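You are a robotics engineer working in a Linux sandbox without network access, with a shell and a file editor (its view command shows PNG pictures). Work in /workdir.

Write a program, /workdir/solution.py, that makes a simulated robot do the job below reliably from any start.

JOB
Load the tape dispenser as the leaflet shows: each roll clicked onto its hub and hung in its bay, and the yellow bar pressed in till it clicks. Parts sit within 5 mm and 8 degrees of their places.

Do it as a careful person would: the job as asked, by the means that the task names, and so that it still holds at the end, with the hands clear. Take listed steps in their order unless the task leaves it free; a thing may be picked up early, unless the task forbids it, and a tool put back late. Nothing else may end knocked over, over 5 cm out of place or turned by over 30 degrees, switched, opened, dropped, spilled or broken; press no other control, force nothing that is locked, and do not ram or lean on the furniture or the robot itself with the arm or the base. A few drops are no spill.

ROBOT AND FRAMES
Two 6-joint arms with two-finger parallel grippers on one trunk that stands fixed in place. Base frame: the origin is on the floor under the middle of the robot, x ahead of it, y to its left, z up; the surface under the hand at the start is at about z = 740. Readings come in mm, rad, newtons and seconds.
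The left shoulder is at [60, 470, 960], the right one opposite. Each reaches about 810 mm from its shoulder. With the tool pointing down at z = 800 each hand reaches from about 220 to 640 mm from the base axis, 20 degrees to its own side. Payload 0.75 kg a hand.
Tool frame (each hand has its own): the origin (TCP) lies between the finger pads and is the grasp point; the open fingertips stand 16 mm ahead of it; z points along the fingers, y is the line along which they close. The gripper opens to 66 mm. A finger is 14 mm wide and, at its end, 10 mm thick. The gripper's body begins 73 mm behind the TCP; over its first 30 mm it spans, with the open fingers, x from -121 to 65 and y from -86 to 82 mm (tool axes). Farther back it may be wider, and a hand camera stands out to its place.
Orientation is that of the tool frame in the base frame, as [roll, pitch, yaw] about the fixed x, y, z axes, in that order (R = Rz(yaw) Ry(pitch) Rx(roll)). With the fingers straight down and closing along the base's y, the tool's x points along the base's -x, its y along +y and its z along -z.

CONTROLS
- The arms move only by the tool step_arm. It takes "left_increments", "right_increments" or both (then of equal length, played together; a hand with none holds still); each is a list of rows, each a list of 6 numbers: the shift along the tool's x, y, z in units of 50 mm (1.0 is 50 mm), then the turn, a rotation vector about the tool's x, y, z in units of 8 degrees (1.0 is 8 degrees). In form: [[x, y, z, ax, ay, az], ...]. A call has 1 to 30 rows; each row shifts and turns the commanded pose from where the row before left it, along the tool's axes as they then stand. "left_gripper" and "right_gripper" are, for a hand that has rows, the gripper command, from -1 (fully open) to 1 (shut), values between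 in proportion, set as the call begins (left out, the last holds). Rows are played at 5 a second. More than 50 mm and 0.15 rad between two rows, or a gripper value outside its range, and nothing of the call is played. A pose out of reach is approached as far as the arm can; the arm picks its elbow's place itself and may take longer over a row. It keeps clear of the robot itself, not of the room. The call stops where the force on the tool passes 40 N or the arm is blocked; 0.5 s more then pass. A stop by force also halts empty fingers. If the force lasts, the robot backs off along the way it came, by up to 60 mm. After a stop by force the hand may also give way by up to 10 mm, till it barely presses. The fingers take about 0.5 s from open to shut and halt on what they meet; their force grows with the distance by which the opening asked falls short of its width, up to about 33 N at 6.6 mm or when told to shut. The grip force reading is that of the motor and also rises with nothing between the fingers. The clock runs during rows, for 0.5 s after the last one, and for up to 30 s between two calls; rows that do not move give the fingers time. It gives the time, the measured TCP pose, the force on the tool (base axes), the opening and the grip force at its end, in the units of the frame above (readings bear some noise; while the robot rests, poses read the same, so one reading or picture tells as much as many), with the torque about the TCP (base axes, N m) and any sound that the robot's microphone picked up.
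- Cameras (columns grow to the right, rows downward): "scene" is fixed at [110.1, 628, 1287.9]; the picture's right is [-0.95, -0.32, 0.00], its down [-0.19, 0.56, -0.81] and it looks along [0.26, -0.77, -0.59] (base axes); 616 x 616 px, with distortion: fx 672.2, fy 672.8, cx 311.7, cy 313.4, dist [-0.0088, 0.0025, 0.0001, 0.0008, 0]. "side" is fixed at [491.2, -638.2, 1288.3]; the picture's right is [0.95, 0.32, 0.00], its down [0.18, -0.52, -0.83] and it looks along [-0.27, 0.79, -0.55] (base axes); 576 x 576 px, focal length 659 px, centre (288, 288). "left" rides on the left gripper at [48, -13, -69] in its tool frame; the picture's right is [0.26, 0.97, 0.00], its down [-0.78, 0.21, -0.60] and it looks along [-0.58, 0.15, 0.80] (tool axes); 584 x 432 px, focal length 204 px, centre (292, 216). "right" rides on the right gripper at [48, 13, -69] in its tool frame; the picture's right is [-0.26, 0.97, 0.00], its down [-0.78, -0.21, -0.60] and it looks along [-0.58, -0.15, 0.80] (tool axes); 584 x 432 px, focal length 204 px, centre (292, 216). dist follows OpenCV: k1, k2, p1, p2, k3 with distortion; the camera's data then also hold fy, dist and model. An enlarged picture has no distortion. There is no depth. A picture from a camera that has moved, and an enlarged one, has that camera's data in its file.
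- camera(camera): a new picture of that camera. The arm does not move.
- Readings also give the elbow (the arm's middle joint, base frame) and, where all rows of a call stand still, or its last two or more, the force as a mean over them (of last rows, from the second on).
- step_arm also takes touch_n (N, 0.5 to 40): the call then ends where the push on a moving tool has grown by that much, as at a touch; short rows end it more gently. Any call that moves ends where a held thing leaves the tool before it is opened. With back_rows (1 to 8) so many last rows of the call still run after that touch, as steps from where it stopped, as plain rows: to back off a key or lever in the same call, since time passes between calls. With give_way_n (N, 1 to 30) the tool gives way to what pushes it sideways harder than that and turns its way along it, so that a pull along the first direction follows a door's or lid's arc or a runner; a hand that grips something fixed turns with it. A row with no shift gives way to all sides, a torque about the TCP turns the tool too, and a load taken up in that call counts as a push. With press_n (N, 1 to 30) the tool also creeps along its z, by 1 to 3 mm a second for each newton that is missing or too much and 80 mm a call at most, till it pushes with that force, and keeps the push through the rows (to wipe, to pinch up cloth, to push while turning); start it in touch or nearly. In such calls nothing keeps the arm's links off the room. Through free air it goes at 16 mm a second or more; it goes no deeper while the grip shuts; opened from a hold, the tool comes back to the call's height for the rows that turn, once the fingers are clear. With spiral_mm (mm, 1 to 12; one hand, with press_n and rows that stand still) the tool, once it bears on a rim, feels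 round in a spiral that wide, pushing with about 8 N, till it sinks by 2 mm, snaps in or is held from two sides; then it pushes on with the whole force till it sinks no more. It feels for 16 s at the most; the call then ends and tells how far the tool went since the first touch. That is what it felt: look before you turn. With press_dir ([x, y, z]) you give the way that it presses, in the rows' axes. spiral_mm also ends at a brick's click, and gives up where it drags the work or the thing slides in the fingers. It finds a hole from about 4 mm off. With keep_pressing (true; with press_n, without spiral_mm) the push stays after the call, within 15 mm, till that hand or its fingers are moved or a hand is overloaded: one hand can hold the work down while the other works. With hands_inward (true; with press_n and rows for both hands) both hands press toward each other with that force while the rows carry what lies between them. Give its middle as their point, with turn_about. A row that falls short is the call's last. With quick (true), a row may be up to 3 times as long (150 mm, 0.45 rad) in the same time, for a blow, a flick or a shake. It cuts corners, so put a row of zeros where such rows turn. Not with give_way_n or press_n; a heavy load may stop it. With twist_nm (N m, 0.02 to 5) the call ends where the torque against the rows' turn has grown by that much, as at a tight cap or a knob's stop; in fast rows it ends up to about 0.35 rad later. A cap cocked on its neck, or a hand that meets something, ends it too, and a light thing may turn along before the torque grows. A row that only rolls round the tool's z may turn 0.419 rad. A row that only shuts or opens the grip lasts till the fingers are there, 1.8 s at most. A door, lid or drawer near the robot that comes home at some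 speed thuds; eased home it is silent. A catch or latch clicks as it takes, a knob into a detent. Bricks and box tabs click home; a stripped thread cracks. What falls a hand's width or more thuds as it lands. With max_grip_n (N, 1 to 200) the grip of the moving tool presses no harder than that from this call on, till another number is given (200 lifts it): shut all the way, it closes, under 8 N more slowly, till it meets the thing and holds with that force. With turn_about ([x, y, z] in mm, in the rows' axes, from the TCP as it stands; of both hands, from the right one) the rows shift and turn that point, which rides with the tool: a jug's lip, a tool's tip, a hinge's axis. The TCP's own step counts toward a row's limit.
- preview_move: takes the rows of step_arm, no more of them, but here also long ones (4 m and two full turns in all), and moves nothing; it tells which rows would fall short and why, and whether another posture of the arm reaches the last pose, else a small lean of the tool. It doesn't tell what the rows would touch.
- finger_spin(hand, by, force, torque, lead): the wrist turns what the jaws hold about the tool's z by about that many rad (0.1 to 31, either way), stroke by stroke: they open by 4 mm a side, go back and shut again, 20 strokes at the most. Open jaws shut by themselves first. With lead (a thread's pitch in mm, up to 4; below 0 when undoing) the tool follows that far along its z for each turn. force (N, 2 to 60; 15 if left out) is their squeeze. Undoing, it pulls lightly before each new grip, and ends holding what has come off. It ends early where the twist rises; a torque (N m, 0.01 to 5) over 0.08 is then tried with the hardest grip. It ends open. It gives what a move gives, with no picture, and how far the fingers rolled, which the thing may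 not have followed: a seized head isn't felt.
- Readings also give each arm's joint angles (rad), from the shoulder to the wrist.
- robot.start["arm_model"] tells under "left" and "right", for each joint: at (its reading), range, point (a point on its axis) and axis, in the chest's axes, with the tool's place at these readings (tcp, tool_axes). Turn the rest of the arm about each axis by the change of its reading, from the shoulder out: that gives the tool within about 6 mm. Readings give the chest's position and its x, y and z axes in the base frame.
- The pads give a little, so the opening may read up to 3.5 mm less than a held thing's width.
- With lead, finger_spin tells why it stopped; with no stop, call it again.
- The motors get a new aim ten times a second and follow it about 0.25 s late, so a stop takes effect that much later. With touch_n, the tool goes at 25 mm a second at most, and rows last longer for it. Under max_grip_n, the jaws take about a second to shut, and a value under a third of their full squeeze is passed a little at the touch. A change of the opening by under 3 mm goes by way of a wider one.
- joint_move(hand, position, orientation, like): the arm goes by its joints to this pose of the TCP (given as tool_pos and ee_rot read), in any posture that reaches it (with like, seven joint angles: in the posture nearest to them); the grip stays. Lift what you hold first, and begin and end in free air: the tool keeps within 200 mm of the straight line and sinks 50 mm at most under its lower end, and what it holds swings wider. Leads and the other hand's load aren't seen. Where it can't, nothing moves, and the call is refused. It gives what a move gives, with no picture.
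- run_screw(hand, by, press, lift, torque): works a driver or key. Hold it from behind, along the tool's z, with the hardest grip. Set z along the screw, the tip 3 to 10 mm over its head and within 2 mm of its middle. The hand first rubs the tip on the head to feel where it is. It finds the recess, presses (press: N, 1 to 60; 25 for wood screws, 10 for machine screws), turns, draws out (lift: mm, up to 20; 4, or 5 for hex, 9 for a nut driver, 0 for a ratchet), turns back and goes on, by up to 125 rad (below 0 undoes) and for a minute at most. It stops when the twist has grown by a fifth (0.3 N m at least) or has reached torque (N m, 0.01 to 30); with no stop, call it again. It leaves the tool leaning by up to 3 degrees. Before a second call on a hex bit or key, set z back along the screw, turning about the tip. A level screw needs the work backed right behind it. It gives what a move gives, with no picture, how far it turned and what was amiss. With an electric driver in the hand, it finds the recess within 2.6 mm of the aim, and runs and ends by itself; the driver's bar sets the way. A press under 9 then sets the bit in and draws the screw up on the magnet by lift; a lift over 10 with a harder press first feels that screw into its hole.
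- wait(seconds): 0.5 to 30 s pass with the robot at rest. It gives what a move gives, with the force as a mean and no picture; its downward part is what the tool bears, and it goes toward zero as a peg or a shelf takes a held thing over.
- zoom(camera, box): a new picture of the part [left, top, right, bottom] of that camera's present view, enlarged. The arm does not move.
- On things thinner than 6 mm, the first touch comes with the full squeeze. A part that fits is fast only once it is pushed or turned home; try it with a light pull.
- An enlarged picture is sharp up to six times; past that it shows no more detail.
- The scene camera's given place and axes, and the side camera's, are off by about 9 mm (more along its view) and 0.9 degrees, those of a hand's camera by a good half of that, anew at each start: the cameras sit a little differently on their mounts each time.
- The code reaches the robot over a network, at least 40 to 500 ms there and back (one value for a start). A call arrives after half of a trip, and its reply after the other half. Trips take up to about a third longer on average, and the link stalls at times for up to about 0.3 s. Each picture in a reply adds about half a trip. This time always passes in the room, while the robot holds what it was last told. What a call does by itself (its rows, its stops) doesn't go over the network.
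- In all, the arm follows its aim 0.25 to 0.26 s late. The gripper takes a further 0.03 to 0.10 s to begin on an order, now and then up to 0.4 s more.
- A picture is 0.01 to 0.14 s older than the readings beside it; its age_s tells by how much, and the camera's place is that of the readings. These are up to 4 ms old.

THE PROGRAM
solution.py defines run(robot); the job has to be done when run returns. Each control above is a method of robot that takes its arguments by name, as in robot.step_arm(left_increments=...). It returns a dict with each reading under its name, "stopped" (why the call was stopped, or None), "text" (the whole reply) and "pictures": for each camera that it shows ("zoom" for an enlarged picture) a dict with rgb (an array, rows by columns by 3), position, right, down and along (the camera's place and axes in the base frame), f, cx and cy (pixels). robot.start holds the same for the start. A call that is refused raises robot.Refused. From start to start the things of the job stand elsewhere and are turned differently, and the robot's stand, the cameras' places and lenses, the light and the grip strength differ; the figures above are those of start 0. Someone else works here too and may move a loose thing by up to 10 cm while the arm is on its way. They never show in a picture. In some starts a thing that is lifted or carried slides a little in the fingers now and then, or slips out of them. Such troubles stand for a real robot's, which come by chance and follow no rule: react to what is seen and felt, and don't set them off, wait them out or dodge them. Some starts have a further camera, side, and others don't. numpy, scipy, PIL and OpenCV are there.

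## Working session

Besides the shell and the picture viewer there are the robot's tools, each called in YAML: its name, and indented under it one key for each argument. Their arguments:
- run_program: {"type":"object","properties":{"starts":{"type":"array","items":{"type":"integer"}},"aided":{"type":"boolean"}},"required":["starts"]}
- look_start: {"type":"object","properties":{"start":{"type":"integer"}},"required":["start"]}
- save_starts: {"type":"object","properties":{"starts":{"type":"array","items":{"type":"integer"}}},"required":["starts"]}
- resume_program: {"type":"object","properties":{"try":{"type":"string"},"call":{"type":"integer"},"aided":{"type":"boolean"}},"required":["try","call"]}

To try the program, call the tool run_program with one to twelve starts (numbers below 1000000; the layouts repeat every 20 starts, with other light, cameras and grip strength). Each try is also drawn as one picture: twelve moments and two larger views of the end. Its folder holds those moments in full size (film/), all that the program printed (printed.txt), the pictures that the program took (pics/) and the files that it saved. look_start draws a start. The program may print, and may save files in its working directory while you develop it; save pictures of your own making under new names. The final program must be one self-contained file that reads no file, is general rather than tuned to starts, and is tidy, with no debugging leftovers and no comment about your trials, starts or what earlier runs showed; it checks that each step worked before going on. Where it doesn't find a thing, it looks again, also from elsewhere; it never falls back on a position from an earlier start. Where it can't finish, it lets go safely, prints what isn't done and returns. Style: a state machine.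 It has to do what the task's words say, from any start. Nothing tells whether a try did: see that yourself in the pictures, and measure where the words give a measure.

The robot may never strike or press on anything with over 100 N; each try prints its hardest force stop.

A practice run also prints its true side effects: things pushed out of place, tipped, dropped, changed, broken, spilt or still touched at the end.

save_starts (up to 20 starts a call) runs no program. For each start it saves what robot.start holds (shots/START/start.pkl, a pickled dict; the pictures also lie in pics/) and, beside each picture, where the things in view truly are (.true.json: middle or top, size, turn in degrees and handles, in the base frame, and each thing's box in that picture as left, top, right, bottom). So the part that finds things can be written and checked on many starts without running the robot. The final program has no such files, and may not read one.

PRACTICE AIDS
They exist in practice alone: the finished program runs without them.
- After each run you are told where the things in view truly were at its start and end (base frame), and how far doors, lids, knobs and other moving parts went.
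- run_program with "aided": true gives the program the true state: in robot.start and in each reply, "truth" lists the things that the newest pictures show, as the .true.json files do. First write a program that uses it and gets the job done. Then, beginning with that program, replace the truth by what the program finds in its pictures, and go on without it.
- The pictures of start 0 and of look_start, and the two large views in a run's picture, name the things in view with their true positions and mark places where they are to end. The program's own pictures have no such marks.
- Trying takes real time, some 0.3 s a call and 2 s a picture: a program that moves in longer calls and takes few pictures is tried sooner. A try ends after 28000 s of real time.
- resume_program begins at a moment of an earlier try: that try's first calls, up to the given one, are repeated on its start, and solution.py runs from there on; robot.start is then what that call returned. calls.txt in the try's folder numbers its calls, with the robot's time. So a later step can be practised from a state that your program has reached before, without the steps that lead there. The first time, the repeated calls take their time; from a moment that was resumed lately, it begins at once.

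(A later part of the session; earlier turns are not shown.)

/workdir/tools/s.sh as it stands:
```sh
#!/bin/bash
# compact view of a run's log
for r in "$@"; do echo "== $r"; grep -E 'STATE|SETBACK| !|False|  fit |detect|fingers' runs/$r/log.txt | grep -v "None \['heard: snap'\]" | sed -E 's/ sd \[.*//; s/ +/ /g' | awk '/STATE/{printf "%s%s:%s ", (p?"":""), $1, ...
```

```bash
cd /workdir; tools/s.sh $(ls runs | grep ^018) | grep -vE 'fingers . True|detect . .* True|^[0-9]+ fit e0.[789]|su-1 $' | cut -c1-200
```

```text
== 018_start1
0:begin 
0:survey 
9:survey 
20:pick_bar 35:set_bar 60:pick_roll 
69 fit e0.05 c0.01 sh0.79
69 fit e0.24 c0.32 sh0.46
69 track l white roll False e0.24 c0.32 sh0.46 su-1 [35.6 -1.7 8.4 16.2 6.4 -0. ]
69 SETBACK pick_roll the white roll is not where it was
69:recover 74:survey 
82 fit e0.09 c-0.01 sh0.89
82 fit e0.26 c0.18 sh0.87
82 track r white roll False e0.26 c0.18 sh0.87 su-1 [ 28.3 -11.4 6.6 6.1 22.1 -0. ]
86:pick_roll 105:set_roll 
110 fit e0.50 c0.71 sh0.40
112 SETBACK set_roll out of reach of the left arm
112:recover 114:survey 124:set_roll 
145 fit e0.41 c0.63 sh0.52
145 fit e0.51 c0.51 sh0.69
145:press_roll 163:pick_roll 
164 SETBACK pick_roll the left arm cannot reach that far
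164:recover 166:survey 
173 fit e0.42 c0.70 sh0.76
173 fit e0.54 c0.67 sh0.66
177:pick_roll 
180 SETBACK pick_roll the left arm cannot reach that far
180:recover 182:survey 
187 fit e0.56 c0.66 sh0.66
191:press_roll 219:press_roll 245:lift_reel 260:hand_over 282:hand_over 305:hang_reel 341:pick_roll 357:set_roll 379:press_roll 397:lift_reel 
411 SETBACK lift_reel something is in the way of the right hand
411:recover 412:survey 420:hand_over 443:hang_reel 482:finish 482:survey 491:finish 

== 018_start3
0:begin 
0:survey 
10:survey 
21:pick_bar 
34 SETBACK pick_bar the bar slipped from the left hand
34:recover 36:survey 
47:pick_bar 
66 ! step_arm stopped in row 2 (left hand): the force on the tool passed its limit at 40 N (the readings are from after the stop); the commanded pose is now the measured one ['stops so far: 1, the har
66 SETBACK pick_bar the left arm was stopped: stopped in row 2 (left hand): the force on the tool passed its limit at 40 N (the readings are from after the stop); the commanded pose is now the measure
66:recover 
67 ! step_arm None ['stops so far: 1, the hardest at 40 N']
68 ! step_arm None ['stops so far: 1, the hardest at 40 N']
69 ! step_arm None ['stops so far: 1, the hardest at 40 N']
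70 ! step_arm None ['stops so far: 1, the hardest at 40 N']
71 ! step_arm None ['stops so far: 1, the hardest at 40 N']
72 ! step_arm None ['stops so far: 1, the hardest at 40 N']
72:survey 
73 ! joint_move None ['stops so far: 1, the hardest at 40 N']
74 ! wait None ['stops so far: 1, the hardest at 40 N']
75 ! joint_move None ['stops so far: 1, the hardest at 40 N']
76 ! wait None ['stops so far: 1, the hardest at 40 N']
83:pick_bar 
84 ! joint_move None ['stops so far: 1, the hardest at 40 N']
85 ! wait None ['stops so far: 1, the hardest at 40 N']
86 ! step_arm None ['stops so far: 1, the hardest at 40 N']
87 ! joint_move None ['stops so far: 1, the hardest at 40 N']
88 ! wait None ['stops so far: 1, the hardest at 40 N']
90 ! step_arm None ['stops so far: 1, the hardest at 40 N']
91 ! step_arm None ['stops so far: 1, the hardest at 40 N']
93 ! step_arm None ['stops so far: 1, the hardest at 40 N']
94 ! step_arm None ['stops so far: 1, the hardest at 40 N']
95 ! step_arm None ['stops so far: 1, the hardest at 40 N']
96 ! step_arm None ['stops so far: 1, the hardest at 40 N']
97 ! step_arm None ['stops so far: 1, the hardest at 40 N']
98 ! step_arm None ['stops so far: 1, the hardest at 40 N']
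99 ! step_arm None ['stops so far: 1, the hardest at 40 N']
100 ! step_arm None ['stops so far: 1, the hardest at 40 N']
101 ! step_arm None ['stops so far: 1, the hardest at 40 N']
102 ! step_arm None ['stops so far: 1, the hardest at 40 N']
103 ! step_arm None ['stops so far: 1, the hardest at 40 N']
104 ! step_arm None ['stops so far: 1, the hardest at 40 N']
104 SETBACK pick_bar the left hand does not come to rest in its place
104:recover 
105 ! step_arm None ['stops so far: 1, the hardest at 40 N']
106 ! step_arm None ['stops so far: 1, the hardest at 40 N']
107 ! step_arm None ['stops so far: 1, the hardest at 40 N']
108 ! step_arm None ['stops so far: 1, the hardest at 40 N']
109 ! step_arm None ['stops so far: 1, the hardest at 40 N']
109:survey 
110 ! joint_move None ['stops so far: 1, the hardest at 40 N']
111 ! wait None ['stops so far: 1, the hardest at 40 N']
112 ! joint_move None ['stops so far: 1, the hardest at 40 N']
113 ! wait None ['stops so far: 1, the hardest at 40 N']
120:pick_bar 
121 ! joint_move None ['stops so far: 1, the hardest at 40 N']
122 ! wait None ['stops so far: 1, the hardest at 40 N']
123 ! step_arm None ['stops so far: 1, the hardest at 40 N']
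124 ! joint_move None ['stops so far: 1, the hardest at 40 N']
125 ! wait None ['stops so far: 1, the hardest at 40 N']
127 ! step_arm None ['stops so far: 1, the hardest at 40 N']
128 ! step_arm None ['stops so far: 1, the hardest at 40 N']
129 fit e0.65 c0.38 sh0.84
130 ! step_arm None ['stops so far: 1, the hardest at 40 N']
131 ! step_arm None ['stops so far: 1, the hardest at 40 N']
132 ! step_arm None ['stops so far: 1, the hardest at 40 N']
132 SETBACK pick_bar something is in the way of the left hand
132:recover 
133 ! step_arm None ['stops so far: 1, the hardest at 40 N']
134 ! step_arm None ['stops so far: 1, the hardest at 40 N']
135 ! step_arm None ['stops so far: 1, the hardest at 40 N']
136 ! step_arm None ['stops so far: 1, the hardest at 40 N']
137 ! step_arm None ['stops so far: 1, the hardest at 40 N']
137:survey 
138 ! joint_move None ['stops so far: 1, the hardest at 40 N']
139 ! wait None ['stops so far: 1, the hardest at 40 N']
140 ! joint_move None ['stops so far: 1, the hardest at 40 N']
141 ! wait None ['stops so far: 1, the hardest at 40 N']
148 fit e0.55 c0.37 sh0.63
148:pick_bar 
149 ! joint_move None ['stops so far: 1, the hardest at 40 N']
150 ! wait None ['stops so far: 1, the hardest at 40 N']
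151 ! step_arm None ['stops so far: 1, the hardest at 40 N']
152 ! joint_move None ['stops so far: 1, the hardest at 40 N']
153 ! wait None ['stops so far: 1, the hardest at 40 N']
154 fit e0.59 c0.55 sh1.00
155 ! step_arm None ['stops so far: 1, the hardest at 40 N']
156 ! step_arm None ['stops so far: 1, the hardest at 40 N']
156 SETBACK pick_bar something is in the way of the left hand
156:recover 
157 ! step_arm None ['stops so far: 1, the hardest at 40 N']
158 ! step_arm None ['stops so far: 1, the hardest at 40 N']
159 ! step_arm None ['stops so far: 1, the hardest at 40 N']
159:survey 
160 ! joint_move None ['stops so far: 1, the hardest at 40 N']
161 ! wait None ['stops so far: 1, the hardest at 40 N']
162 ! joint_move None ['stops so far: 1, the hardest at 40 N']
163 ! wait None ['stops so far: 1, the hardest at 40 N']
170:pick_bar 
171 ! joint_move None ['stops so far: 1, the hardest at 40 N']
172 ! wait None ['stops so far: 1, the hardest at 40 N']
173 ! step_arm None ['stops so far: 1, the hardest at 40 N']
174 ! joint_move None ['stops so far: 1, the hardest at 40 N']
175 ! wait None ['stops so far: 1, the hardest at 40 N']
177 ! step_arm None ['stops so far: 1, the hardest at 40 N']
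177 SETBACK pick_bar out of reach of the left arm
177:recover 
178 ! step_arm None ['stops so far: 1, the hardest at 40 N']
179 ! step_arm None ['stops so far: 1, the hardest at 40 N']
180 ! step_arm None ['stops so far: 1, the hardest at 40 N']
181 ! step_arm None ['stops so far: 1, the hardest at 40 N']
181:survey 
182 ! joint_move None ['stops so far: 1, the hardest at 40 N']
183 ! wait None ['stops so far: 1, the hardest at 40 N']
184 ! joint_move None ['stops so far: 1, the hardest at 40 N']
185 ! wait None ['stops so far: 1, the hardest at 40 N']
192:pick_bar 
193 ! joint_move None ['stops so far: 1, the hardest at 40 N']
194 ! wait None ['stops so far: 1, the hardest at 40 N']
195 ! step_arm None ['stops so far: 1, the hardest at 40 N']
195 SETBACK pick_bar the left arm cannot reach that far
195:recover 
196 ! step_arm None ['stops so far: 1, the hardest at 40 N']
197 ! step_arm None ['stops so far: 1, the hardest at 40 N']
197:survey 
198 ! joint_move None ['stops so far: 1, the hardest at 40 N']
199 ! wait None ['stops so far: 1, the hardest at 40 N']
206:pick_bar 
207 ! joint_move None ['stops so far: 1, the hardest at 40 N']
208 ! wait None ['stops so far: 1, the hardest at 40 N']
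209 ! step_arm None ['stops so far: 1, the hardest at 40 N']
210 ! joint_move None ['stops so far: 1, the hardest at 40 N']
211 ! wait None ['stops so far: 1, the hardest at 40 N']
213 ! step_arm None ['stops so far: 1, the hardest at 40 N']
214 ! step_arm None ['stops so far: 1, the hardest at 40 N']
215 ! step_arm None ['stops so far: 1, the hardest at 40 N']
217 ! step_arm None ['stops so far: 1, the hardest at 40 N']
218 ! step_arm None ['stops so far: 1, the hardest at 40 N']
219 ! step_arm None ['stops so far: 1, the hardest at 40 N']
220 ! step_arm None ['stops so far: 1, the hardest at 40 N']
221 ! step_arm None ['stops so far: 1, the hardest at 40 N']
222 ! step_arm None ['stops so far: 1, the hardest at 40 N']
223 ! step_arm None ['stops so far: 1, the hardest at 40 N']
224 ! step_arm None ['stops so far: 1, the hardest at 40 N']
225 ! step_arm None ['stops so far: 1, the hardest at 40 N']
226 ! step_arm None ['stops so far: 1, the hardest at 40 N']
227 ! step_arm stopped in row 3 (left hand): the force on the tool passed its limit at 41 N (the readings are from after the stop); the commanded pose is now the measured one ['stops so far: 2, the ha
227 SETBACK pick_bar the left arm was stopped: stopped in row 3 (left hand): the force on the tool passed its limit at 41 N (the readings are from after the stop); the commanded pose is now the measur
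227:recover 
228 ! step_arm None ['stops so far: 2, the hardest at 41 N']
229 ! step_arm None ['stops so far: 2, the hardest at 41 N']
230 ! step_arm None ['stops so far: 2, the hardest at 41 N']
231 ! step_arm None ['stops so far: 2, the hardest at 41 N']
232 ! step_arm None ['stops so far: 2, the hardest at 41 N']
232:survey 
233 ! joint_move None ['stops so far: 2, the hardest at 41 N']
234 ! wait None ['stops so far: 2, the hardest at 41 N']
235 ! joint_move None ['stops so far: 2, the hardest at 41 N']
236 ! wait None ['stops so far: 2, the hardest at 41 N']
243:pick_bar 
244 ! joint_move None ['stops so far: 2, the hardest at 41 N']
245 ! wait None ['stops so far: 2, the hardest at 41 N']
246 ! step_arm None ['stops so far: 2, the hardest at 41 N']
246 SETBACK pick_bar the left arm cannot reach that far
246:recover 
247 ! step_arm None ['stops so far: 2, the hardest at 41 N']
248 ! step_arm None ['stops so far: 2, the hardest at 41 N']
248:survey 
249 ! joint_move None ['stops so far: 2, the hardest at 41 N']
250 ! wait None ['stops so far: 2, the hardest at 41 N']
257:pick_bar 
258 ! joint_move None ['stops so far: 2, the hardest at 41 N']
259 ! wait None ['stops so far: 2, the hardest at 41 N']
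260 ! step_arm None ['stops so far: 2, the hardest at 41 N']
260 SETBACK pick_bar the left arm cannot reach that far
260:recover 
261 ! step_arm None ['stops so far: 2, the hardest at 41 N']
262 ! step_arm None ['stops so far: 2, the hardest at 41 N']
262:survey 
263 ! joint_move None ['stops so far: 2, the hardest at 41 N']
264 ! wait None ['stops so far: 2, the hardest at 41 N']
271:pick_bar 
272 ! joint_move None ['stops so far: 2, the hardest at 41 N']
273 ! wait None ['stops so far: 2, the hardest at 41 N']
274 ! step_arm None ['stops so far: 2, the hardest at 41 N']
274 SETBACK pick_bar the left arm cannot reach that far
274:recover 
275 ! step_arm None ['stops so far: 2, the hardest at 41 N']
276 ! step_arm None ['stops so far: 2, the hardest at 41 N']
276:survey 
277 ! joint_move None ['stops so far: 2, the hardest at 41 N']
278 ! wait None ['stops so far: 2, the hardest at 41 N']
279 ! joint_move None ['stops so far: 2, the hardest at 41 N']
280 ! wait None ['stops so far: 2, the hardest at 41 N']
287:pick_bar 
288 ! joint_move None ['stops so far: 2, the hardest at 41 N']
289 ! wait None ['stops so far: 2, the hardest at 41 N']
290 ! step_arm None ['stops so far: 2, the hardest at 41 N']
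290 SETBACK pick_bar the left arm cannot reach that far
290:recover 
291 ! step_arm None ['stops so far: 2, the hardest at 41 N']
292 ! step_arm None ['stops so far: 2, the hardest at 41 N']
292:survey 
293 ! joint_move None ['stops so far: 2, the hardest at 41 N']
294 ! wait None ['stops so far: 2, the hardest at 41 N']
301:pick_bar 
302 ! joint_move None ['stops so far: 2, the hardest at 41 N']
303 ! wait None ['stops so far: 2, the hardest at 41 N']
304 ! step_arm None ['stops so far: 2, the hardest at 41 N']
304 SETBACK pick_bar the left arm cannot reach that far
304:recover 
305 ! step_arm None ['stops so far: 2, the hardest at 41 N']
306 ! step_arm None ['stops so far: 2, the hardest at 41 N']
306:survey 
307 ! joint_move None ['stops so far: 2, the hardest at 41 N']
308 ! wait None ['stops so far: 2, the hardest at 41 N']
315:pick_bar 
316 ! joint_move None ['stops so far: 2, the hardest at 41 N']
317 ! wait None ['stops so far: 2, the hardest at 41 N']
318 ! step_arm None ['stops so far: 2, the hardest at 41 N']
318 SETBACK pick_bar the left arm cannot reach that far
318:recover 
319 ! step_arm None ['stops so far: 2, the hardest at 41 N']
320 ! step_arm None ['stops so far: 2, the hardest at 41 N']
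320:survey 
321 ! joint_move None ['stops so far: 2, the hardest at 41 N']
322 ! wait None ['stops so far: 2, the hardest at 41 N']
323 ! joint_move None ['stops so far: 2, the hardest at 41 N']
324 ! wait None ['stops so far: 2, the hardest at 41 N']
331:pick_bar 
332 ! joint_move None ['stops so far: 2, the hardest at 41 N']
333 ! wait None ['stops so far: 2, the hardest at 41 N']
334 ! step_arm None ['stops so far: 2, the hardest at 41 N']
334 SETBACK pick_bar the left arm cannot reach that far
334:recover 
335 ! step_arm None ['stops so far: 2, the hardest at 41 N']
336 ! step_arm None ['stops so far: 2, the hardest at 41 N']
336:survey 
337 ! joint_move None ['stops so far: 2, the hardest at 41 N']
338 ! wait None ['stops so far: 2, the hardest at 41 N']
345:pick_bar 
346 ! joint_move None ['stops so far: 2, the hardest at 41 N']
347 ! wait None ['stops so far: 2, the hardest at 41 N']
348 ! step_arm None ['stops so far: 2, the hardest at 41 N']
348 SETBACK pick_bar the left arm cannot reach that far
348:recover 
349 ! step_arm None ['stops so far: 2, the hardest at 41 N']
350 ! step_arm None ['stops so far: 2, the hardest at 41 N']
350:survey 
351 ! joint_move None ['stops so far: 2, the hardest at 41 N']
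352 ! wait None ['stops so far: 2, the hardest at 41 N']
359:pick_bar 
360 ! joint_move None ['stops so far: 2, the hardest at 41 N']
361 ! wait None ['stops so far: 2, the hardest at 41 N']
362 ! step_arm None ['stops so far: 2, the hardest at 41 N']
362 SETBACK pick_bar the left arm cannot reach that far
362:give_up 

== 018_start4
0:begin 
0:survey 
10:survey 
21:pick_bar 36:set_bar 
60 track l bar False e0.81 c0.11 sh1.00 su-1 [-0.2 -0.6 0.7 -0.4 -1. 0.1]
60 SETBACK set_bar the bar is not where it was
60:recover 62:survey 73:pick_roll 90:set_roll 111:press_roll 128:lift_reel 143:hand_over 164:hand_over 186:hang_reel 221:pick_roll 238:set_roll 
239 fit e0.49 c0.54 sh0.58
< truncated lines 301-441 >
...o far: 1, the hardest at 45 N']
174 ! joint_move None ['stops so far: 1, the hardest at 45 N']
175 ! wait None ['stops so far: 1, the hardest at 45 N']
177 ! step_arm None ['stops so far: 1, the hardest at 45 N']
178 ! step_arm None ['stops so far: 1, the hardest at 45 N']
179 ! step_arm None ['stops so far: 1, the hardest at 45 N']
181 ! step_arm None ['stops so far: 1, the hardest at 45 N']
182 ! step_arm None ['stops so far: 1, the hardest at 45 N']
183 ! step_arm None ['stops so far: 1, the hardest at 45 N']
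184 ! step_arm None ['stops so far: 1, the hardest at 45 N']
185 ! step_arm None ['stops so far: 1, the hardest at 45 N']
186 ! step_arm None ['stops so far: 1, the hardest at 45 N']
187 ! step_arm None ['stops so far: 1, the hardest at 45 N']
188 ! step_arm None ['stops so far: 1, the hardest at 45 N']
188:hand_over 
190 ! joint_move None ['stops so far: 1, the hardest at 45 N']
191 ! wait None ['stops so far: 1, the hardest at 45 N']
193 ! step_arm None ['stops so far: 1, the hardest at 45 N']
194 ! joint_move None ['stops so far: 1, the hardest at 45 N']
195 ! wait None ['stops so far: 1, the hardest at 45 N']
197 ! step_arm None ['stops so far: 1, the hardest at 45 N']
198 ! step_arm None ['stops so far: 1, the hardest at 45 N']
199 ! step_arm None ['stops so far: 1, the hardest at 45 N']
201 ! step_arm None ['stops so far: 1, the hardest at 45 N']
202 ! step_arm None ['stops so far: 1, the hardest at 45 N']
203 ! step_arm None ['stops so far: 1, the hardest at 45 N']
204 ! step_arm None ['stops so far: 1, the hardest at 45 N']
205 ! step_arm None ['stops so far: 1, the hardest at 45 N']
206 ! step_arm None ['stops so far: 1, the hardest at 45 N']
207 ! step_arm None ['stops so far: 1, the hardest at 45 N']
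208:hang_reel 
209 ! joint_move None ['stops so far: 1, the hardest at 45 N']
210 ! wait None ['stops so far: 1, the hardest at 45 N']
211 ! joint_move None ['stops so far: 1, the hardest at 45 N']
212 ! joint_move None ['stops so far: 1, the hardest at 45 N']
213 ! wait None ['stops so far: 1, the hardest at 45 N']
215 ! step_arm None ['stops so far: 1, the hardest at 45 N']
216 ! step_arm None ['stops so far: 1, the hardest at 45 N']
218 ! step_arm None ['stops so far: 1, the hardest at 45 N']
219 ! step_arm None ['stops so far: 1, the hardest at 45 N']
220 ! step_arm None ['stops so far: 1, the hardest at 45 N']
221 ! step_arm None ['stops so far: 1, the hardest at 45 N']
222 ! step_arm None ['stops so far: 1, the hardest at 45 N']
223 ! step_arm None ['stops so far: 1, the hardest at 45 N']
224 ! step_arm None ['stops so far: 1, the hardest at 45 N']
225 ! step_arm None ['stops so far: 1, the hardest at 45 N']
226 ! step_arm None ['stops so far: 1, the hardest at 45 N']
227 ! step_arm None ['stops so far: 1, the hardest at 45 N']
228 ! step_arm None ['stops so far: 1, the hardest at 45 N']
229 ! step_arm None ['stops so far: 1, the hardest at 45 N']
230 ! step_arm None ['stops so far: 1, the hardest at 45 N']
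231 ! step_arm None ['stops so far: 1, the hardest at 45 N']
232 ! step_arm None ['stops so far: 1, the hardest at 45 N']
233 ! step_arm None ['stops so far: 1, the hardest at 45 N']
234 ! step_arm None ['stops so far: 1, the hardest at 45 N']
235 ! step_arm None ['stops so far: 1, the hardest at 45 N']
236 ! step_arm None ['stops so far: 1, the hardest at 45 N']
237 ! step_arm None ['stops so far: 1, the hardest at 45 N']
238 ! step_arm None ['stops so far: 1, the hardest at 45 N']
239 ! step_arm None ['stops so far: 1, the hardest at 45 N']
240 ! step_arm None ['stops so far: 1, the hardest at 45 N']
241 ! step_arm None ['stops so far: 1, the hardest at 45 N']
242 ! step_arm None ['stops so far: 1, the hardest at 45 N']
243 track r white reel False e0.80 c0.02 sh0.82 su-1 [ 0.1 -0. 0.2 -0.1 -0.1 -0. ]
243 SETBACK hang_reel the white reel is not where it was
243:recover 
244 ! step_arm None ['stops so far: 1, the hardest at 45 N']
245 ! step_arm None ['stops so far: 1, the hardest at 45 N']
245:survey 
246 ! joint_move None ['stops so far: 1, the hardest at 45 N']
247 ! wait None ['stops so far: 1, the hardest at 45 N']
253:pick_roll 
254 ! step_arm None ['stops so far: 1, the hardest at 45 N']
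255 ! joint_move None ['stops so far: 1, the hardest at 45 N']
256 ! wait None ['stops so far: 1, the hardest at 45 N']
258 ! step_arm None ['stops so far: 1, the hardest at 45 N']
259 ! step_arm None ['stops so far: 1, the hardest at 45 N']
260 ! step_arm None ['stops so far: 1, the hardest at 45 N']
262 ! step_arm None ['stops so far: 1, the hardest at 45 N']
263 ! step_arm None ['stops so far: 1, the hardest at 45 N']
264 ! step_arm None ['stops so far: 1, the hardest at 45 N']
265 ! step_arm None ['stops so far: 1, the hardest at 45 N']
266 ! step_arm None ['stops so far: 1, the hardest at 45 N']
267 ! step_arm None ['stops so far: 1, the hardest at 45 N']
268 ! step_arm None ['stops so far: 1, the hardest at 45 N']
268:set_roll 
269 fit e0.43 c0.47 sh0.63
269 fit e0.42 c0.49 sh0.63
269 track r kraft roll False e0.42 c0.49 sh0.63 su-1 [ 0.1 -3.1 -1. -2.4 0.9 -0. ]
269 SETBACK set_roll the kraft roll is not where it was
269:recover 
270 ! step_arm None ['stops so far: 1, the hardest at 45 N']
270:survey 
271 ! joint_move None ['stops so far: 1, the hardest at 45 N']
272 ! wait None ['stops so far: 1, the hardest at 45 N']
273 ! joint_move None ['stops so far: 1, the hardest at 45 N']
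274 ! wait None ['stops so far: 1, the hardest at 45 N']
278:survey 
279 ! joint_move None ['stops so far: 1, the hardest at 45 N']
280 ! wait None ['stops so far: 1, the hardest at 45 N']
285:set_roll 
286 ! joint_move None ['stops so far: 1, the hardest at 45 N']
287 ! wait None ['stops so far: 1, the hardest at 45 N']
288 fit e0.44 c0.47 sh0.63
288 fit e0.35 c0.55 sh0.63
288 track r kraft roll False e0.35 c0.55 sh0.63 su-1 [ 0.9 -4.1 -0.4 -7.9 -3. 0. ]
288 SETBACK set_roll the kraft roll is not where it was
288:recover 
289 ! step_arm None ['stops so far: 1, the hardest at 45 N']
289:survey 
290 ! joint_move None ['stops so far: 1, the hardest at 45 N']
291 ! wait None ['stops so far: 1, the hardest at 45 N']
295:survey 
296 ! joint_move None ['stops so far: 1, the hardest at 45 N']
297 ! wait None ['stops so far: 1, the hardest at 45 N']
302:set_roll 
303 ! joint_move None ['stops so far: 1, the hardest at 45 N']
304 ! wait None ['stops so far: 1, the hardest at 45 N']
305 fit e0.43 c0.48 sh0.63
305 fit e0.35 c0.55 sh0.63
305 track r kraft roll False e0.35 c0.55 sh0.63 su-1 [ 0.9 -4.1 -0.4 -7.8 -3. -0. ]
305 SETBACK set_roll the kraft roll is not where it was
305:recover 
306 ! step_arm None ['stops so far: 1, the hardest at 45 N']
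306:survey 
307 ! joint_move None ['stops so far: 1, the hardest at 45 N']
308 ! wait None ['stops so far: 1, the hardest at 45 N']
312:survey 
313 ! joint_move None ['stops so far: 1, the hardest at 45 N']
314 ! wait None ['stops so far: 1, the hardest at 45 N']
319:set_roll 
320 ! joint_move None ['stops so far: 1, the hardest at 45 N']
321 ! wait None ['stops so far: 1, the hardest at 45 N']
322 fit e0.43 c0.46 sh0.63
322 fit e0.36 c0.54 sh0.63
322 track r kraft roll False e0.36 c0.54 sh0.63 su-1 [ 0.8 -4. -0.7 -6.4 -2.7 -0. ]
322 SETBACK set_roll the kraft roll is not where it was
322:recover 
323 ! step_arm None ['stops so far: 1, the hardest at 45 N']
323:survey 
324 ! joint_move None ['stops so far: 1, the hardest at 45 N']
325 ! wait None ['stops so far: 1, the hardest at 45 N']
329:survey 
330 ! joint_move None ['stops so far: 1, the hardest at 45 N']
331 ! wait None ['stops so far: 1, the hardest at 45 N']
336:set_roll 
337 ! joint_move None ['stops so far: 1, the hardest at 45 N']
338 ! wait None ['stops so far: 1, the hardest at 45 N']
339 fit e0.43 c0.47 sh0.63
339 fit e0.35 c0.55 sh0.63
339 track r kraft roll False e0.35 c0.55 sh0.63 su-1 [ 0.8 -4. -0.5 -7.2 -2.9 -0. ]
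339 SETBACK set_roll the kraft roll is not where it was
339:recover 
340 ! step_arm None ['stops so far: 1, the hardest at 45 N']
340:survey 
341 ! joint_move None ['stops so far: 1, the hardest at 45 N']
342 ! wait None ['stops so far: 1, the hardest at 45 N']
346:survey 
347 ! joint_move None ['stops so far: 1, the hardest at 45 N']
348 ! wait None ['stops so far: 1, the hardest at 45 N']
353:set_roll 
354 ! joint_move None ['stops so far: 1, the hardest at 45 N']
355 ! wait None ['stops so far: 1, the hardest at 45 N']
356 fit e0.43 c0.48 sh0.64
356 fit e0.35 c0.56 sh0.63
356 track r kraft roll False e0.35 c0.56 sh0.63 su-1 [ 0.9 -4.1 -0.5 -7.8 -3.2 0. ]
356 SETBACK set_roll the kraft roll is not where it was
356:recover 
357 ! step_arm None ['stops so far: 1, the hardest at 45 N']
357:survey 
358 ! joint_move None ['stops so far: 1, the hardest at 45 N']
359 ! wait None ['stops so far: 1, the hardest at 45 N']
363:survey 
364 ! joint_move None ['stops so far: 1, the hardest at 45 N']
365 ! wait None ['stops so far: 1, the hardest at 45 N']
370:set_roll 
371 ! joint_move None ['stops so far: 1, the hardest at 45 N']
372 ! wait None ['stops so far: 1, the hardest at 45 N']
373 fit e0.43 c0.48 sh0.64
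373 fit e0.35 c0.56 sh0.63
373 track r kraft roll False e0.35 c0.56 sh0.63 su-1 [ 0.9 -4.1 -0.5 -7.7 -3.1 0. ]
373 SETBACK set_roll the kraft roll is not where it was
373:recover 
374 ! step_arm None ['stops so far: 1, the hardest at 45 N']
374:survey 
375 ! joint_move None ['stops so far: 1, the hardest at 45 N']
376 ! wait None ['stops so far: 1, the hardest at 45 N']
380:survey 
381 ! joint_move None ['stops so far: 1, the hardest at 45 N']
382 ! wait None ['stops so far: 1, the hardest at 45 N']
387:set_roll 
388 ! joint_move None ['stops so far: 1, the hardest at 45 N']
389 ! wait None ['stops so far: 1, the hardest at 45 N']
390 fit e0.44 c0.48 sh0.64
390 fit e0.33 c0.59 sh0.64
390 track r kraft roll False e0.33 c0.59 sh0.64 su-1 [ 1. -4.2 0. -10.3 -3.8 -0. ]
390 SETBACK set_roll the kraft roll is not where it was
390:recover 
391 ! step_arm None ['stops so far: 1, the hardest at 45 N']
391:survey 
392 ! joint_move None ['stops so far: 1, the hardest at 45 N']
393 ! wait None ['stops so far: 1, the hardest at 45 N']
397:survey 
398 ! joint_move None ['stops so far: 1, the hardest at 45 N']
399 ! wait None ['stops so far: 1, the hardest at 45 N']
404:set_roll 
405 ! joint_move None ['stops so far: 1, the hardest at 45 N']
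406 ! wait None ['stops so far: 1, the hardest at 45 N']
407 fit e0.43 c0.48 sh0.64
407 fit e0.36 c0.54 sh0.63
407 track r kraft roll False e0.36 c0.54 sh0.63 su-1 [ 0.9 -4. -0.7 -6.7 -3. -0. ]
407 SETBACK set_roll the kraft roll is not where it was
407:recover 
408 ! step_arm None ['stops so far: 1, the hardest at 45 N']
408:survey 
409 ! joint_move None ['stops so far: 1, the hardest at 45 N']
410 ! wait None ['stops so far: 1, the hardest at 45 N']
414:survey 
415 ! joint_move None ['stops so far: 1, the hardest at 45 N']
416 ! wait None ['stops so far: 1, the hardest at 45 N']
421:set_roll 
422 ! joint_move None ['stops so far: 1, the hardest at 45 N']
423 ! wait None ['stops so far: 1, the hardest at 45 N']
424 fit e0.44 c0.48 sh0.63
424 fit e0.36 c0.54 sh0.63
424 track r kraft roll False e0.36 c0.54 sh0.63 su-1 [ 0.9 -4. -0.7 -6.7 -2.9 -0. ]
424 SETBACK set_roll the kraft roll is not where it was
424:recover 
425 ! step_arm None ['stops so far: 1, the hardest at 45 N']
425:survey 
426 ! joint_move None ['stops so far: 1, the hardest at 45 N']
427 ! wait None ['stops so far: 1, the hardest at 45 N']
431:survey 
432 ! joint_move None ['stops so far: 1, the hardest at 45 N']
433 ! wait None ['stops so far: 1, the hardest at 45 N']
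438:set_roll 
439 ! joint_move None ['stops so far: 1, the hardest at 45 N']
440 ! wait None ['stops so far: 1, the hardest at 45 N']
441 fit e0.44 c0.48 sh0.63
441 fit e0.36 c0.54 sh0.63
441 track r kraft roll False e0.36 c0.54 sh0.63 su-1 [ 0.9 -4. -0.8 -6.6 -2.9 0. ]
441 SETBACK set_roll the kraft roll is not where it was
441:recover 
442 ! step_arm None ['stops so far: 1, the hardest at 45 N']
442:survey 
443 ! joint_move None ['stops so far: 1, the hardest at 45 N']
444 ! wait None ['stops so far: 1, the hardest at 45 N']
448:survey 
449 ! joint_move None ['stops so far: 1, the hardest at 45 N']
450 ! wait None ['stops so far: 1, the hardest at 45 N']
455:set_roll 
456 ! joint_move None ['stops so far: 1, the hardest at 45 N']
457 ! wait None ['stops so far: 1, the hardest at 45 N']
458 fit e0.43 c0.48 sh0.63
458 fit e0.36 c0.54 sh0.63
458 track r kraft roll False e0.36 c0.54 sh0.63 su-1 [ 0.9 -4. -0.8 -6.6 -3. -0. ]
458 SETBACK set_roll the kraft roll is not where it was
458:recover 
459 ! step_arm None ['stops so far: 1, the hardest at 45 N']
459:survey 
460 ! joint_move None ['stops so far: 1, the hardest at 45 N']
461 ! wait None ['stops so far: 1, the hardest at 45 N']
465:survey 
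466 ! joint_move None ['stops so far: 1, the hardest at 45 N']
467 ! wait None ['stops so far: 1, the hardest at 45 N']
472:set_roll 
473 ! joint_move None ['stops so far: 1, the hardest at 45 N']
474 ! wait None ['stops so far: 1, the hardest at 45 N']
475 fit e0.43 c0.48 sh0.64
475 fit e0.36 c0.54 sh0.63
475 track r kraft roll False e0.36 c0.54 sh0.63 su-1 [ 0.9 -4. -0.8 -6.6 -3. -0. ]
475 SETBACK set_roll the kraft roll is not where it was
475:recover 
476 ! step_arm None ['stops so far: 1, the hardest at 45 N']
476:survey 
477 ! joint_move None ['stops so far: 1, the hardest at 45 N']
478 ! wait None ['stops so far: 1, the hardest at 45 N']
482:survey 
483 ! joint_move None ['stops so far: 1, the hardest at 45 N']
484 ! wait None ['stops so far: 1, the hardest at 45 N']
489:set_roll 
490 ! joint_move None ['stops so far: 1, the hardest at 45 N']
491 ! wait None ['stops so far: 1, the hardest at 45 N']
492 fit e0.44 c0.48 sh0.63
492 fit e0.36 c0.54 sh0.63
492 track r kraft roll False e0.36 c0.54 sh0.63 su-1 [ 0.9 -4. -0.8 -6.5 -2.9 -0. ]
492 SETBACK set_roll the kraft roll is not where it was
492:give_up 
493 ! joint_move None ['stops so far: 1, the hardest at 45 N']
494 ! wait None ['stops so far: 1, the hardest at 45 N']
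495 ! step_arm None ['stops so far: 1, the hardest at 45 N']
496 ! step_arm None ['stops so far: 1, the hardest at 45 N']
497 ! step_arm None ['stops so far: 1, the hardest at 45 N']
498 ! step_arm None ['stops so far: 1, the hardest at 45 N']
499 ! step_arm None ['stops so far: 1, the hardest at 45 N']
500 ! step_arm None ['stops so far: 1, the hardest at 45 N']
501 ! step_arm None ['stops so far: 1, the hardest at 45 N']
502 ! step_arm None ['stops so far: 1, the hardest at 45 N']
503 ! step_arm None ['stops so far: 1, the hardest at 45 N']
504 ! joint_move None ['stops so far: 1, the hardest at 45 N']
505 ! wait None ['stops so far: 1, the hardest at 45 N']

== 018_start7
0:begin 
0:survey 
10 fit e0.40 c0.13 sh1.00
10:survey 
21:pick_bar 36:set_bar 60:pick_roll 75:set_roll 96:press_roll 114:lift_reel 129:hand_over 149:hand_over 171:hang_reel 207:pick_roll 224:set_roll 246:press_roll 264:lift_reel 279:hand_over 299:hang_ree
```

```bash
cd /workdir; ls; wc -l src/*; cat tools/s.sh; cat dev/dbg.py
```

```text
dev
pics
runs
shots
solution.py
src
start0
tools
   89 src/10_geometry.py
  160 src/20_shapes.py
  209 src/30_vision.py
  216 src/40_arm.py
  119 src/50_eyes.py
  245 src/60_motion.py
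  124 src/70_plans.py
  461 src/80_job.py
    2 src/90_run.py
 1625 total
#!/bin/bash
# compact view of a run's log
for r in "$@"; do echo "== $r"; grep -E 'STATE|SETBACK| !|False|  fit |detect|fingers' runs/$r/log.txt | grep -v "None \['heard: snap'\]" | sed -E 's/ sd \[.*//; s/ +/ /g' | awk '/STATE/{printf "%s%s:%s ", (p?"":""), $1,$3; p=1; next} {if(p)print ""; p=0; print}' | cut -c1-220; echo; done

# ======== development hooks ========
import pickle, time, traceback, base64, zlib, io, os
np.set_printoptions(precision=1, suppress=True, linewidth=200)
LOG = []; OUT = open('log.txt', 'w'); D6 = np.array([1, 1, 1, 57.3, 57.3, 57.3])
def say(*a, loud=False):
    print(PROXY.n, *a, file=OUT, flush=True)
    if loud: print(PROXY.n, *a)
class Proxy:
    def __init__(s): s.n = 0; s.truth = {}; s.pic = None
    def bind(s, robot): s.robot = robot; s.start = robot.start; s.Refused = robot.Refused
    def __getattr__(s, name):
        f = getattr(s.robot, name)
        def call(**kw):
            s.n += 1
            r = f(**kw)
            for t in r.get('truth') or []: s.truth[t['name']] = t
            if r.get('pictures'): s.pic = list(r['pictures'].values())[0]
            extra = [l for l in r['text'].split('\n') if not l.startswith(('time', 'left', 'right', 'chest', 'truth')) and name not in ('camera', 'zoom')]
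            if r['stopped'] or extra: say('  !', name, r['stopped'], extra)
            LOG.append(('call', s.n, name, kw, {k: v for k, v in r.items() if k not in ('pictures', 'truth')}))
            return r
        return call
PROXY = Proxy()
def wrap(cls, name):
    def deco(f):
        old = getattr(cls, name)
        setattr(cls, name, lambda self, *a, **k: f(old, self, *a, **k))
    return deco
CUR = {}
def paint(view, shape, Z, bl, col):
    if CUR.get('view') is not view:
        CUR['view'] = view; CUR['im'] = np.clip(view.rgb[..., ::-1], 0, 255).astype(np.uint8).copy()
    for u in Outline(view, shape, Z, bl, 500).pixels: cv2.circle(CUR['im'], tuple(np.round(u * 16).astype(int)), 8, col, -1, cv2.LINE_AA, 4)
    os.makedirs('ov', exist_ok=True); cv2.imwrite('ov/%03d.jpg' % PROXY.n, CUR['im'], [1, 92])
_best = best_fit
def best_fit(view, shape, expected, cov, bl):
    f = _best(view, shape, expected, cov, bl); CUR['fit'] = (f, expected, cov, bl)
    if not f.sure or CUR.get('detect'): say('    fit e%.2f c%.2f sh%.2f' % (getattr(f, 'edge', 0), getattr(f, 'colour', 0), f.share))
    if CUR.get('detect'): paint(view, shape, f.pose, bl, (0, 255, 0) if f.sure else (255, 0, 255))
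    return f
@wrap(Eyes, 'track')
def _(old, s, arm, view, thing):
    s.world.surprise = -1; CUR['fit'] = None; ok = old(s, arm, view, thing)
    if CUR['fit'] is None: say('  track', arm.side[0], thing.name, 'no fit'); return ok
    f, ex, cov, bl = CUR['fit']
    say('  track', arm.side[0], thing.name, ok, 'e%.2f c%.2f sh%.2f su%.0f' % (getattr(f, 'edge', 0), getattr(f, 'colour', 0), f.share, s.world.surprise), to_twist(inv(ex) @ f.pose) * D6, 'sd', np.sqrt(np.diag(f.covariance)) * D6 if hasattr(f, 'covariance') else '')
    paint(view, thing.shape, f.pose, bl, (0, 255, 255) if ok else (255, 0, 255))
    LOG.append(('fit', PROXY.n, arm.side, thing.name, ex, cov, f.pose, ok, [a.opening for a in s.arms], bool(thing.holder), [Z for _, Z in bl], [t.name for t in s.things if t is not thing and t.pose is not None], view.gains))
    return ok
@wrap(Eyes, 'detect')
def _(old, s, arm, view, thing, *a, **k):
    s.world.surprise = -1; CUR['detect'] = 1; ok = old(s, arm, view, thing, *a, **k); CUR['detect'] = 0
    say('  detect', arm.side[0], thing.name, ok, 'su%.0f' % s.world.surprise, to_twist(s.world.pose(thing)) * D6 if ok else '')
    return ok
@wrap(Motion, 'step')
def _(old, s, arm, goal, *a, **k):
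    p0 = s.world.tool(arm)[:3, 3]
    try: return old(s, arm, goal, *a, **k)
    finally: say('    step', arm.side[0], goal[:3, 3] - p0, 'miss', arm.gap(goal, s.world.tool(arm)) * D6, 'F', arm.force, arm.opening)
@wrap(Motion, 'play')
def _(old, s, arm, *a, **k):
    try: return old(s, arm, *a, **k)
    finally:
        if CUR.get('press'): say('    press', s.world.tool(arm)[:3, 3], 'F', arm.force)
@wrap(Motion, 'press')
def _(old, s, *a, **k):
    CUR['press'] = 1
    try: return old(s, *a, **k)
    finally: CUR['press'] = 0
@wrap(Motion, 'travel')
def _(old, s, arm, goal, *a, **k):
    n = PROXY.n; r = old(s, arm, goal, *a, **k)
    say('   travel', arm.side[0], PROXY.n - n, 'calls', np.round(goal, 2).tolist(), 'miss', (arm.q - goal) * 1e3, 'tool', s.world.tool(arm)[:3, 3]); return r
@wrap(Motion, 'grip')
def _(old, s, arm, opening, *a, **k):
    r = old(s, arm, opening, *a, **k); say('   grip', arm.side[0], round(opening, 1), '->', arm.opening); return r
class Pk(pickle.Pickler):
    def persistent_id(s, o):
        if o is PROXY: return 'robot'
        if isinstance(o, type) and o.__name__ in ('Job', 'Arm', 'Thing', 'World', 'Eyes', 'Room', 'Motion', 'Planner', 'Bay', 'Shape', 'View', 'Fit'): return o.__name__
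class Upk(pickle.Unpickler):
    def persistent_load(s, k): return PROXY if k == 'robot' else globals()[k]
def _view_state(v): return {k: x for k, x in v.__dict__.items() if k in ('f', 'centre', 'size', 'gains')}
View.__getstate__ = _view_state
def checkpoint(job):
    b = io.BytesIO(); Pk(b).dump((PROXY.n, job)); os.makedirs('ck', exist_ok=True)
    open('ck/%03d_%s.pkl' % (PROXY.n, job.state), 'wb').write(zlib.compress(b.getvalue()))
NAMES = {'dispenser': 'tape dispenser', 'white roll': 'double-sided tape roll', 'kraft roll': 'kraft tape roll', 'narrow hub': 'narrow hub', 'wide hub': 'wide hub', 'bar': 'tape rest bar', 'white reel': 'narrow hub', 'kraft reel': 'wide hub'}
def report(job):
    for t in job.things:
        tr = PROXY.truth.get(NAMES[t.name])
        if t.pose is not None:
            T = job.world.pose(t); say('  is', t.name, t.holder and t.holder.side, carry(T, t.shape.middle), np.degrees(to_angles(T)), 'truth', tr and (tr['centre'], tr.get('yaw'), tr.get('tilt')))
def hook_state(name):
    @wrap(Job, name)
    def _(old, s):
        if name == 'review': return old(s)
        checkpoint(s); t = time.process_time(); say('STATE', name, loud=LOUD)
        try: return old(s)
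        except Setback as e: say('SETBACK', name, e); raise
        finally: say('  cpu %.0f' % (time.process_time() - t), getattr(s, 'note', '') or ''); s.note = None; report(s)
RESUME = None; LOUD = False
def patch(job): pass
@wrap(Eyes, 'calibrate')
def _(old, s, arm, view):
    s.world.surprise = -1; ok = old(s, arm, view); f = CUR['fit'][0]
    say('  fingers', arm.side[0], ok, 'e%.2f c%.2f su%.0f' % (getattr(f, 'edge', 0), getattr(f, 'colour', 0), s.world.surprise), s.world.state[s.world.at[arm]][24:] * D6); return ok
_optimise = optimise
def optimise(*a, **k):
    r = _optimise(*a, **k); c = r[1] if isinstance(r[1], tuple) else (r[1],)
    say('   plan %.2f %s %s' % (r[0], ''.join(x.side[0] if hasattr(x, 'side') else str(round(x)) for x in c), np.round(r[2], 2).tolist())); return r
def run(robot):
    PROXY.bind(robot)
    for name in STATES:
        if hasattr(Job, name): hook_state(name)
    try:
        if RESUME:
            PROXY.n, job = Upk(io.BytesIO(zlib.decompress(base64.b64decode(RESUME)))).load()
        else: job = Job(PROXY)
        patch(job); job.run()
    except Exception: say(traceback.format_exc(), loud=True)
    finally: pickle.dump(LOG, open('log.pkl', 'wb'))
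STATES = 'begin recover give_up survey review pick_bar set_bar press_bar pick_roll set_roll press_roll lift_reel hand_over hang_reel finish'.split()
```

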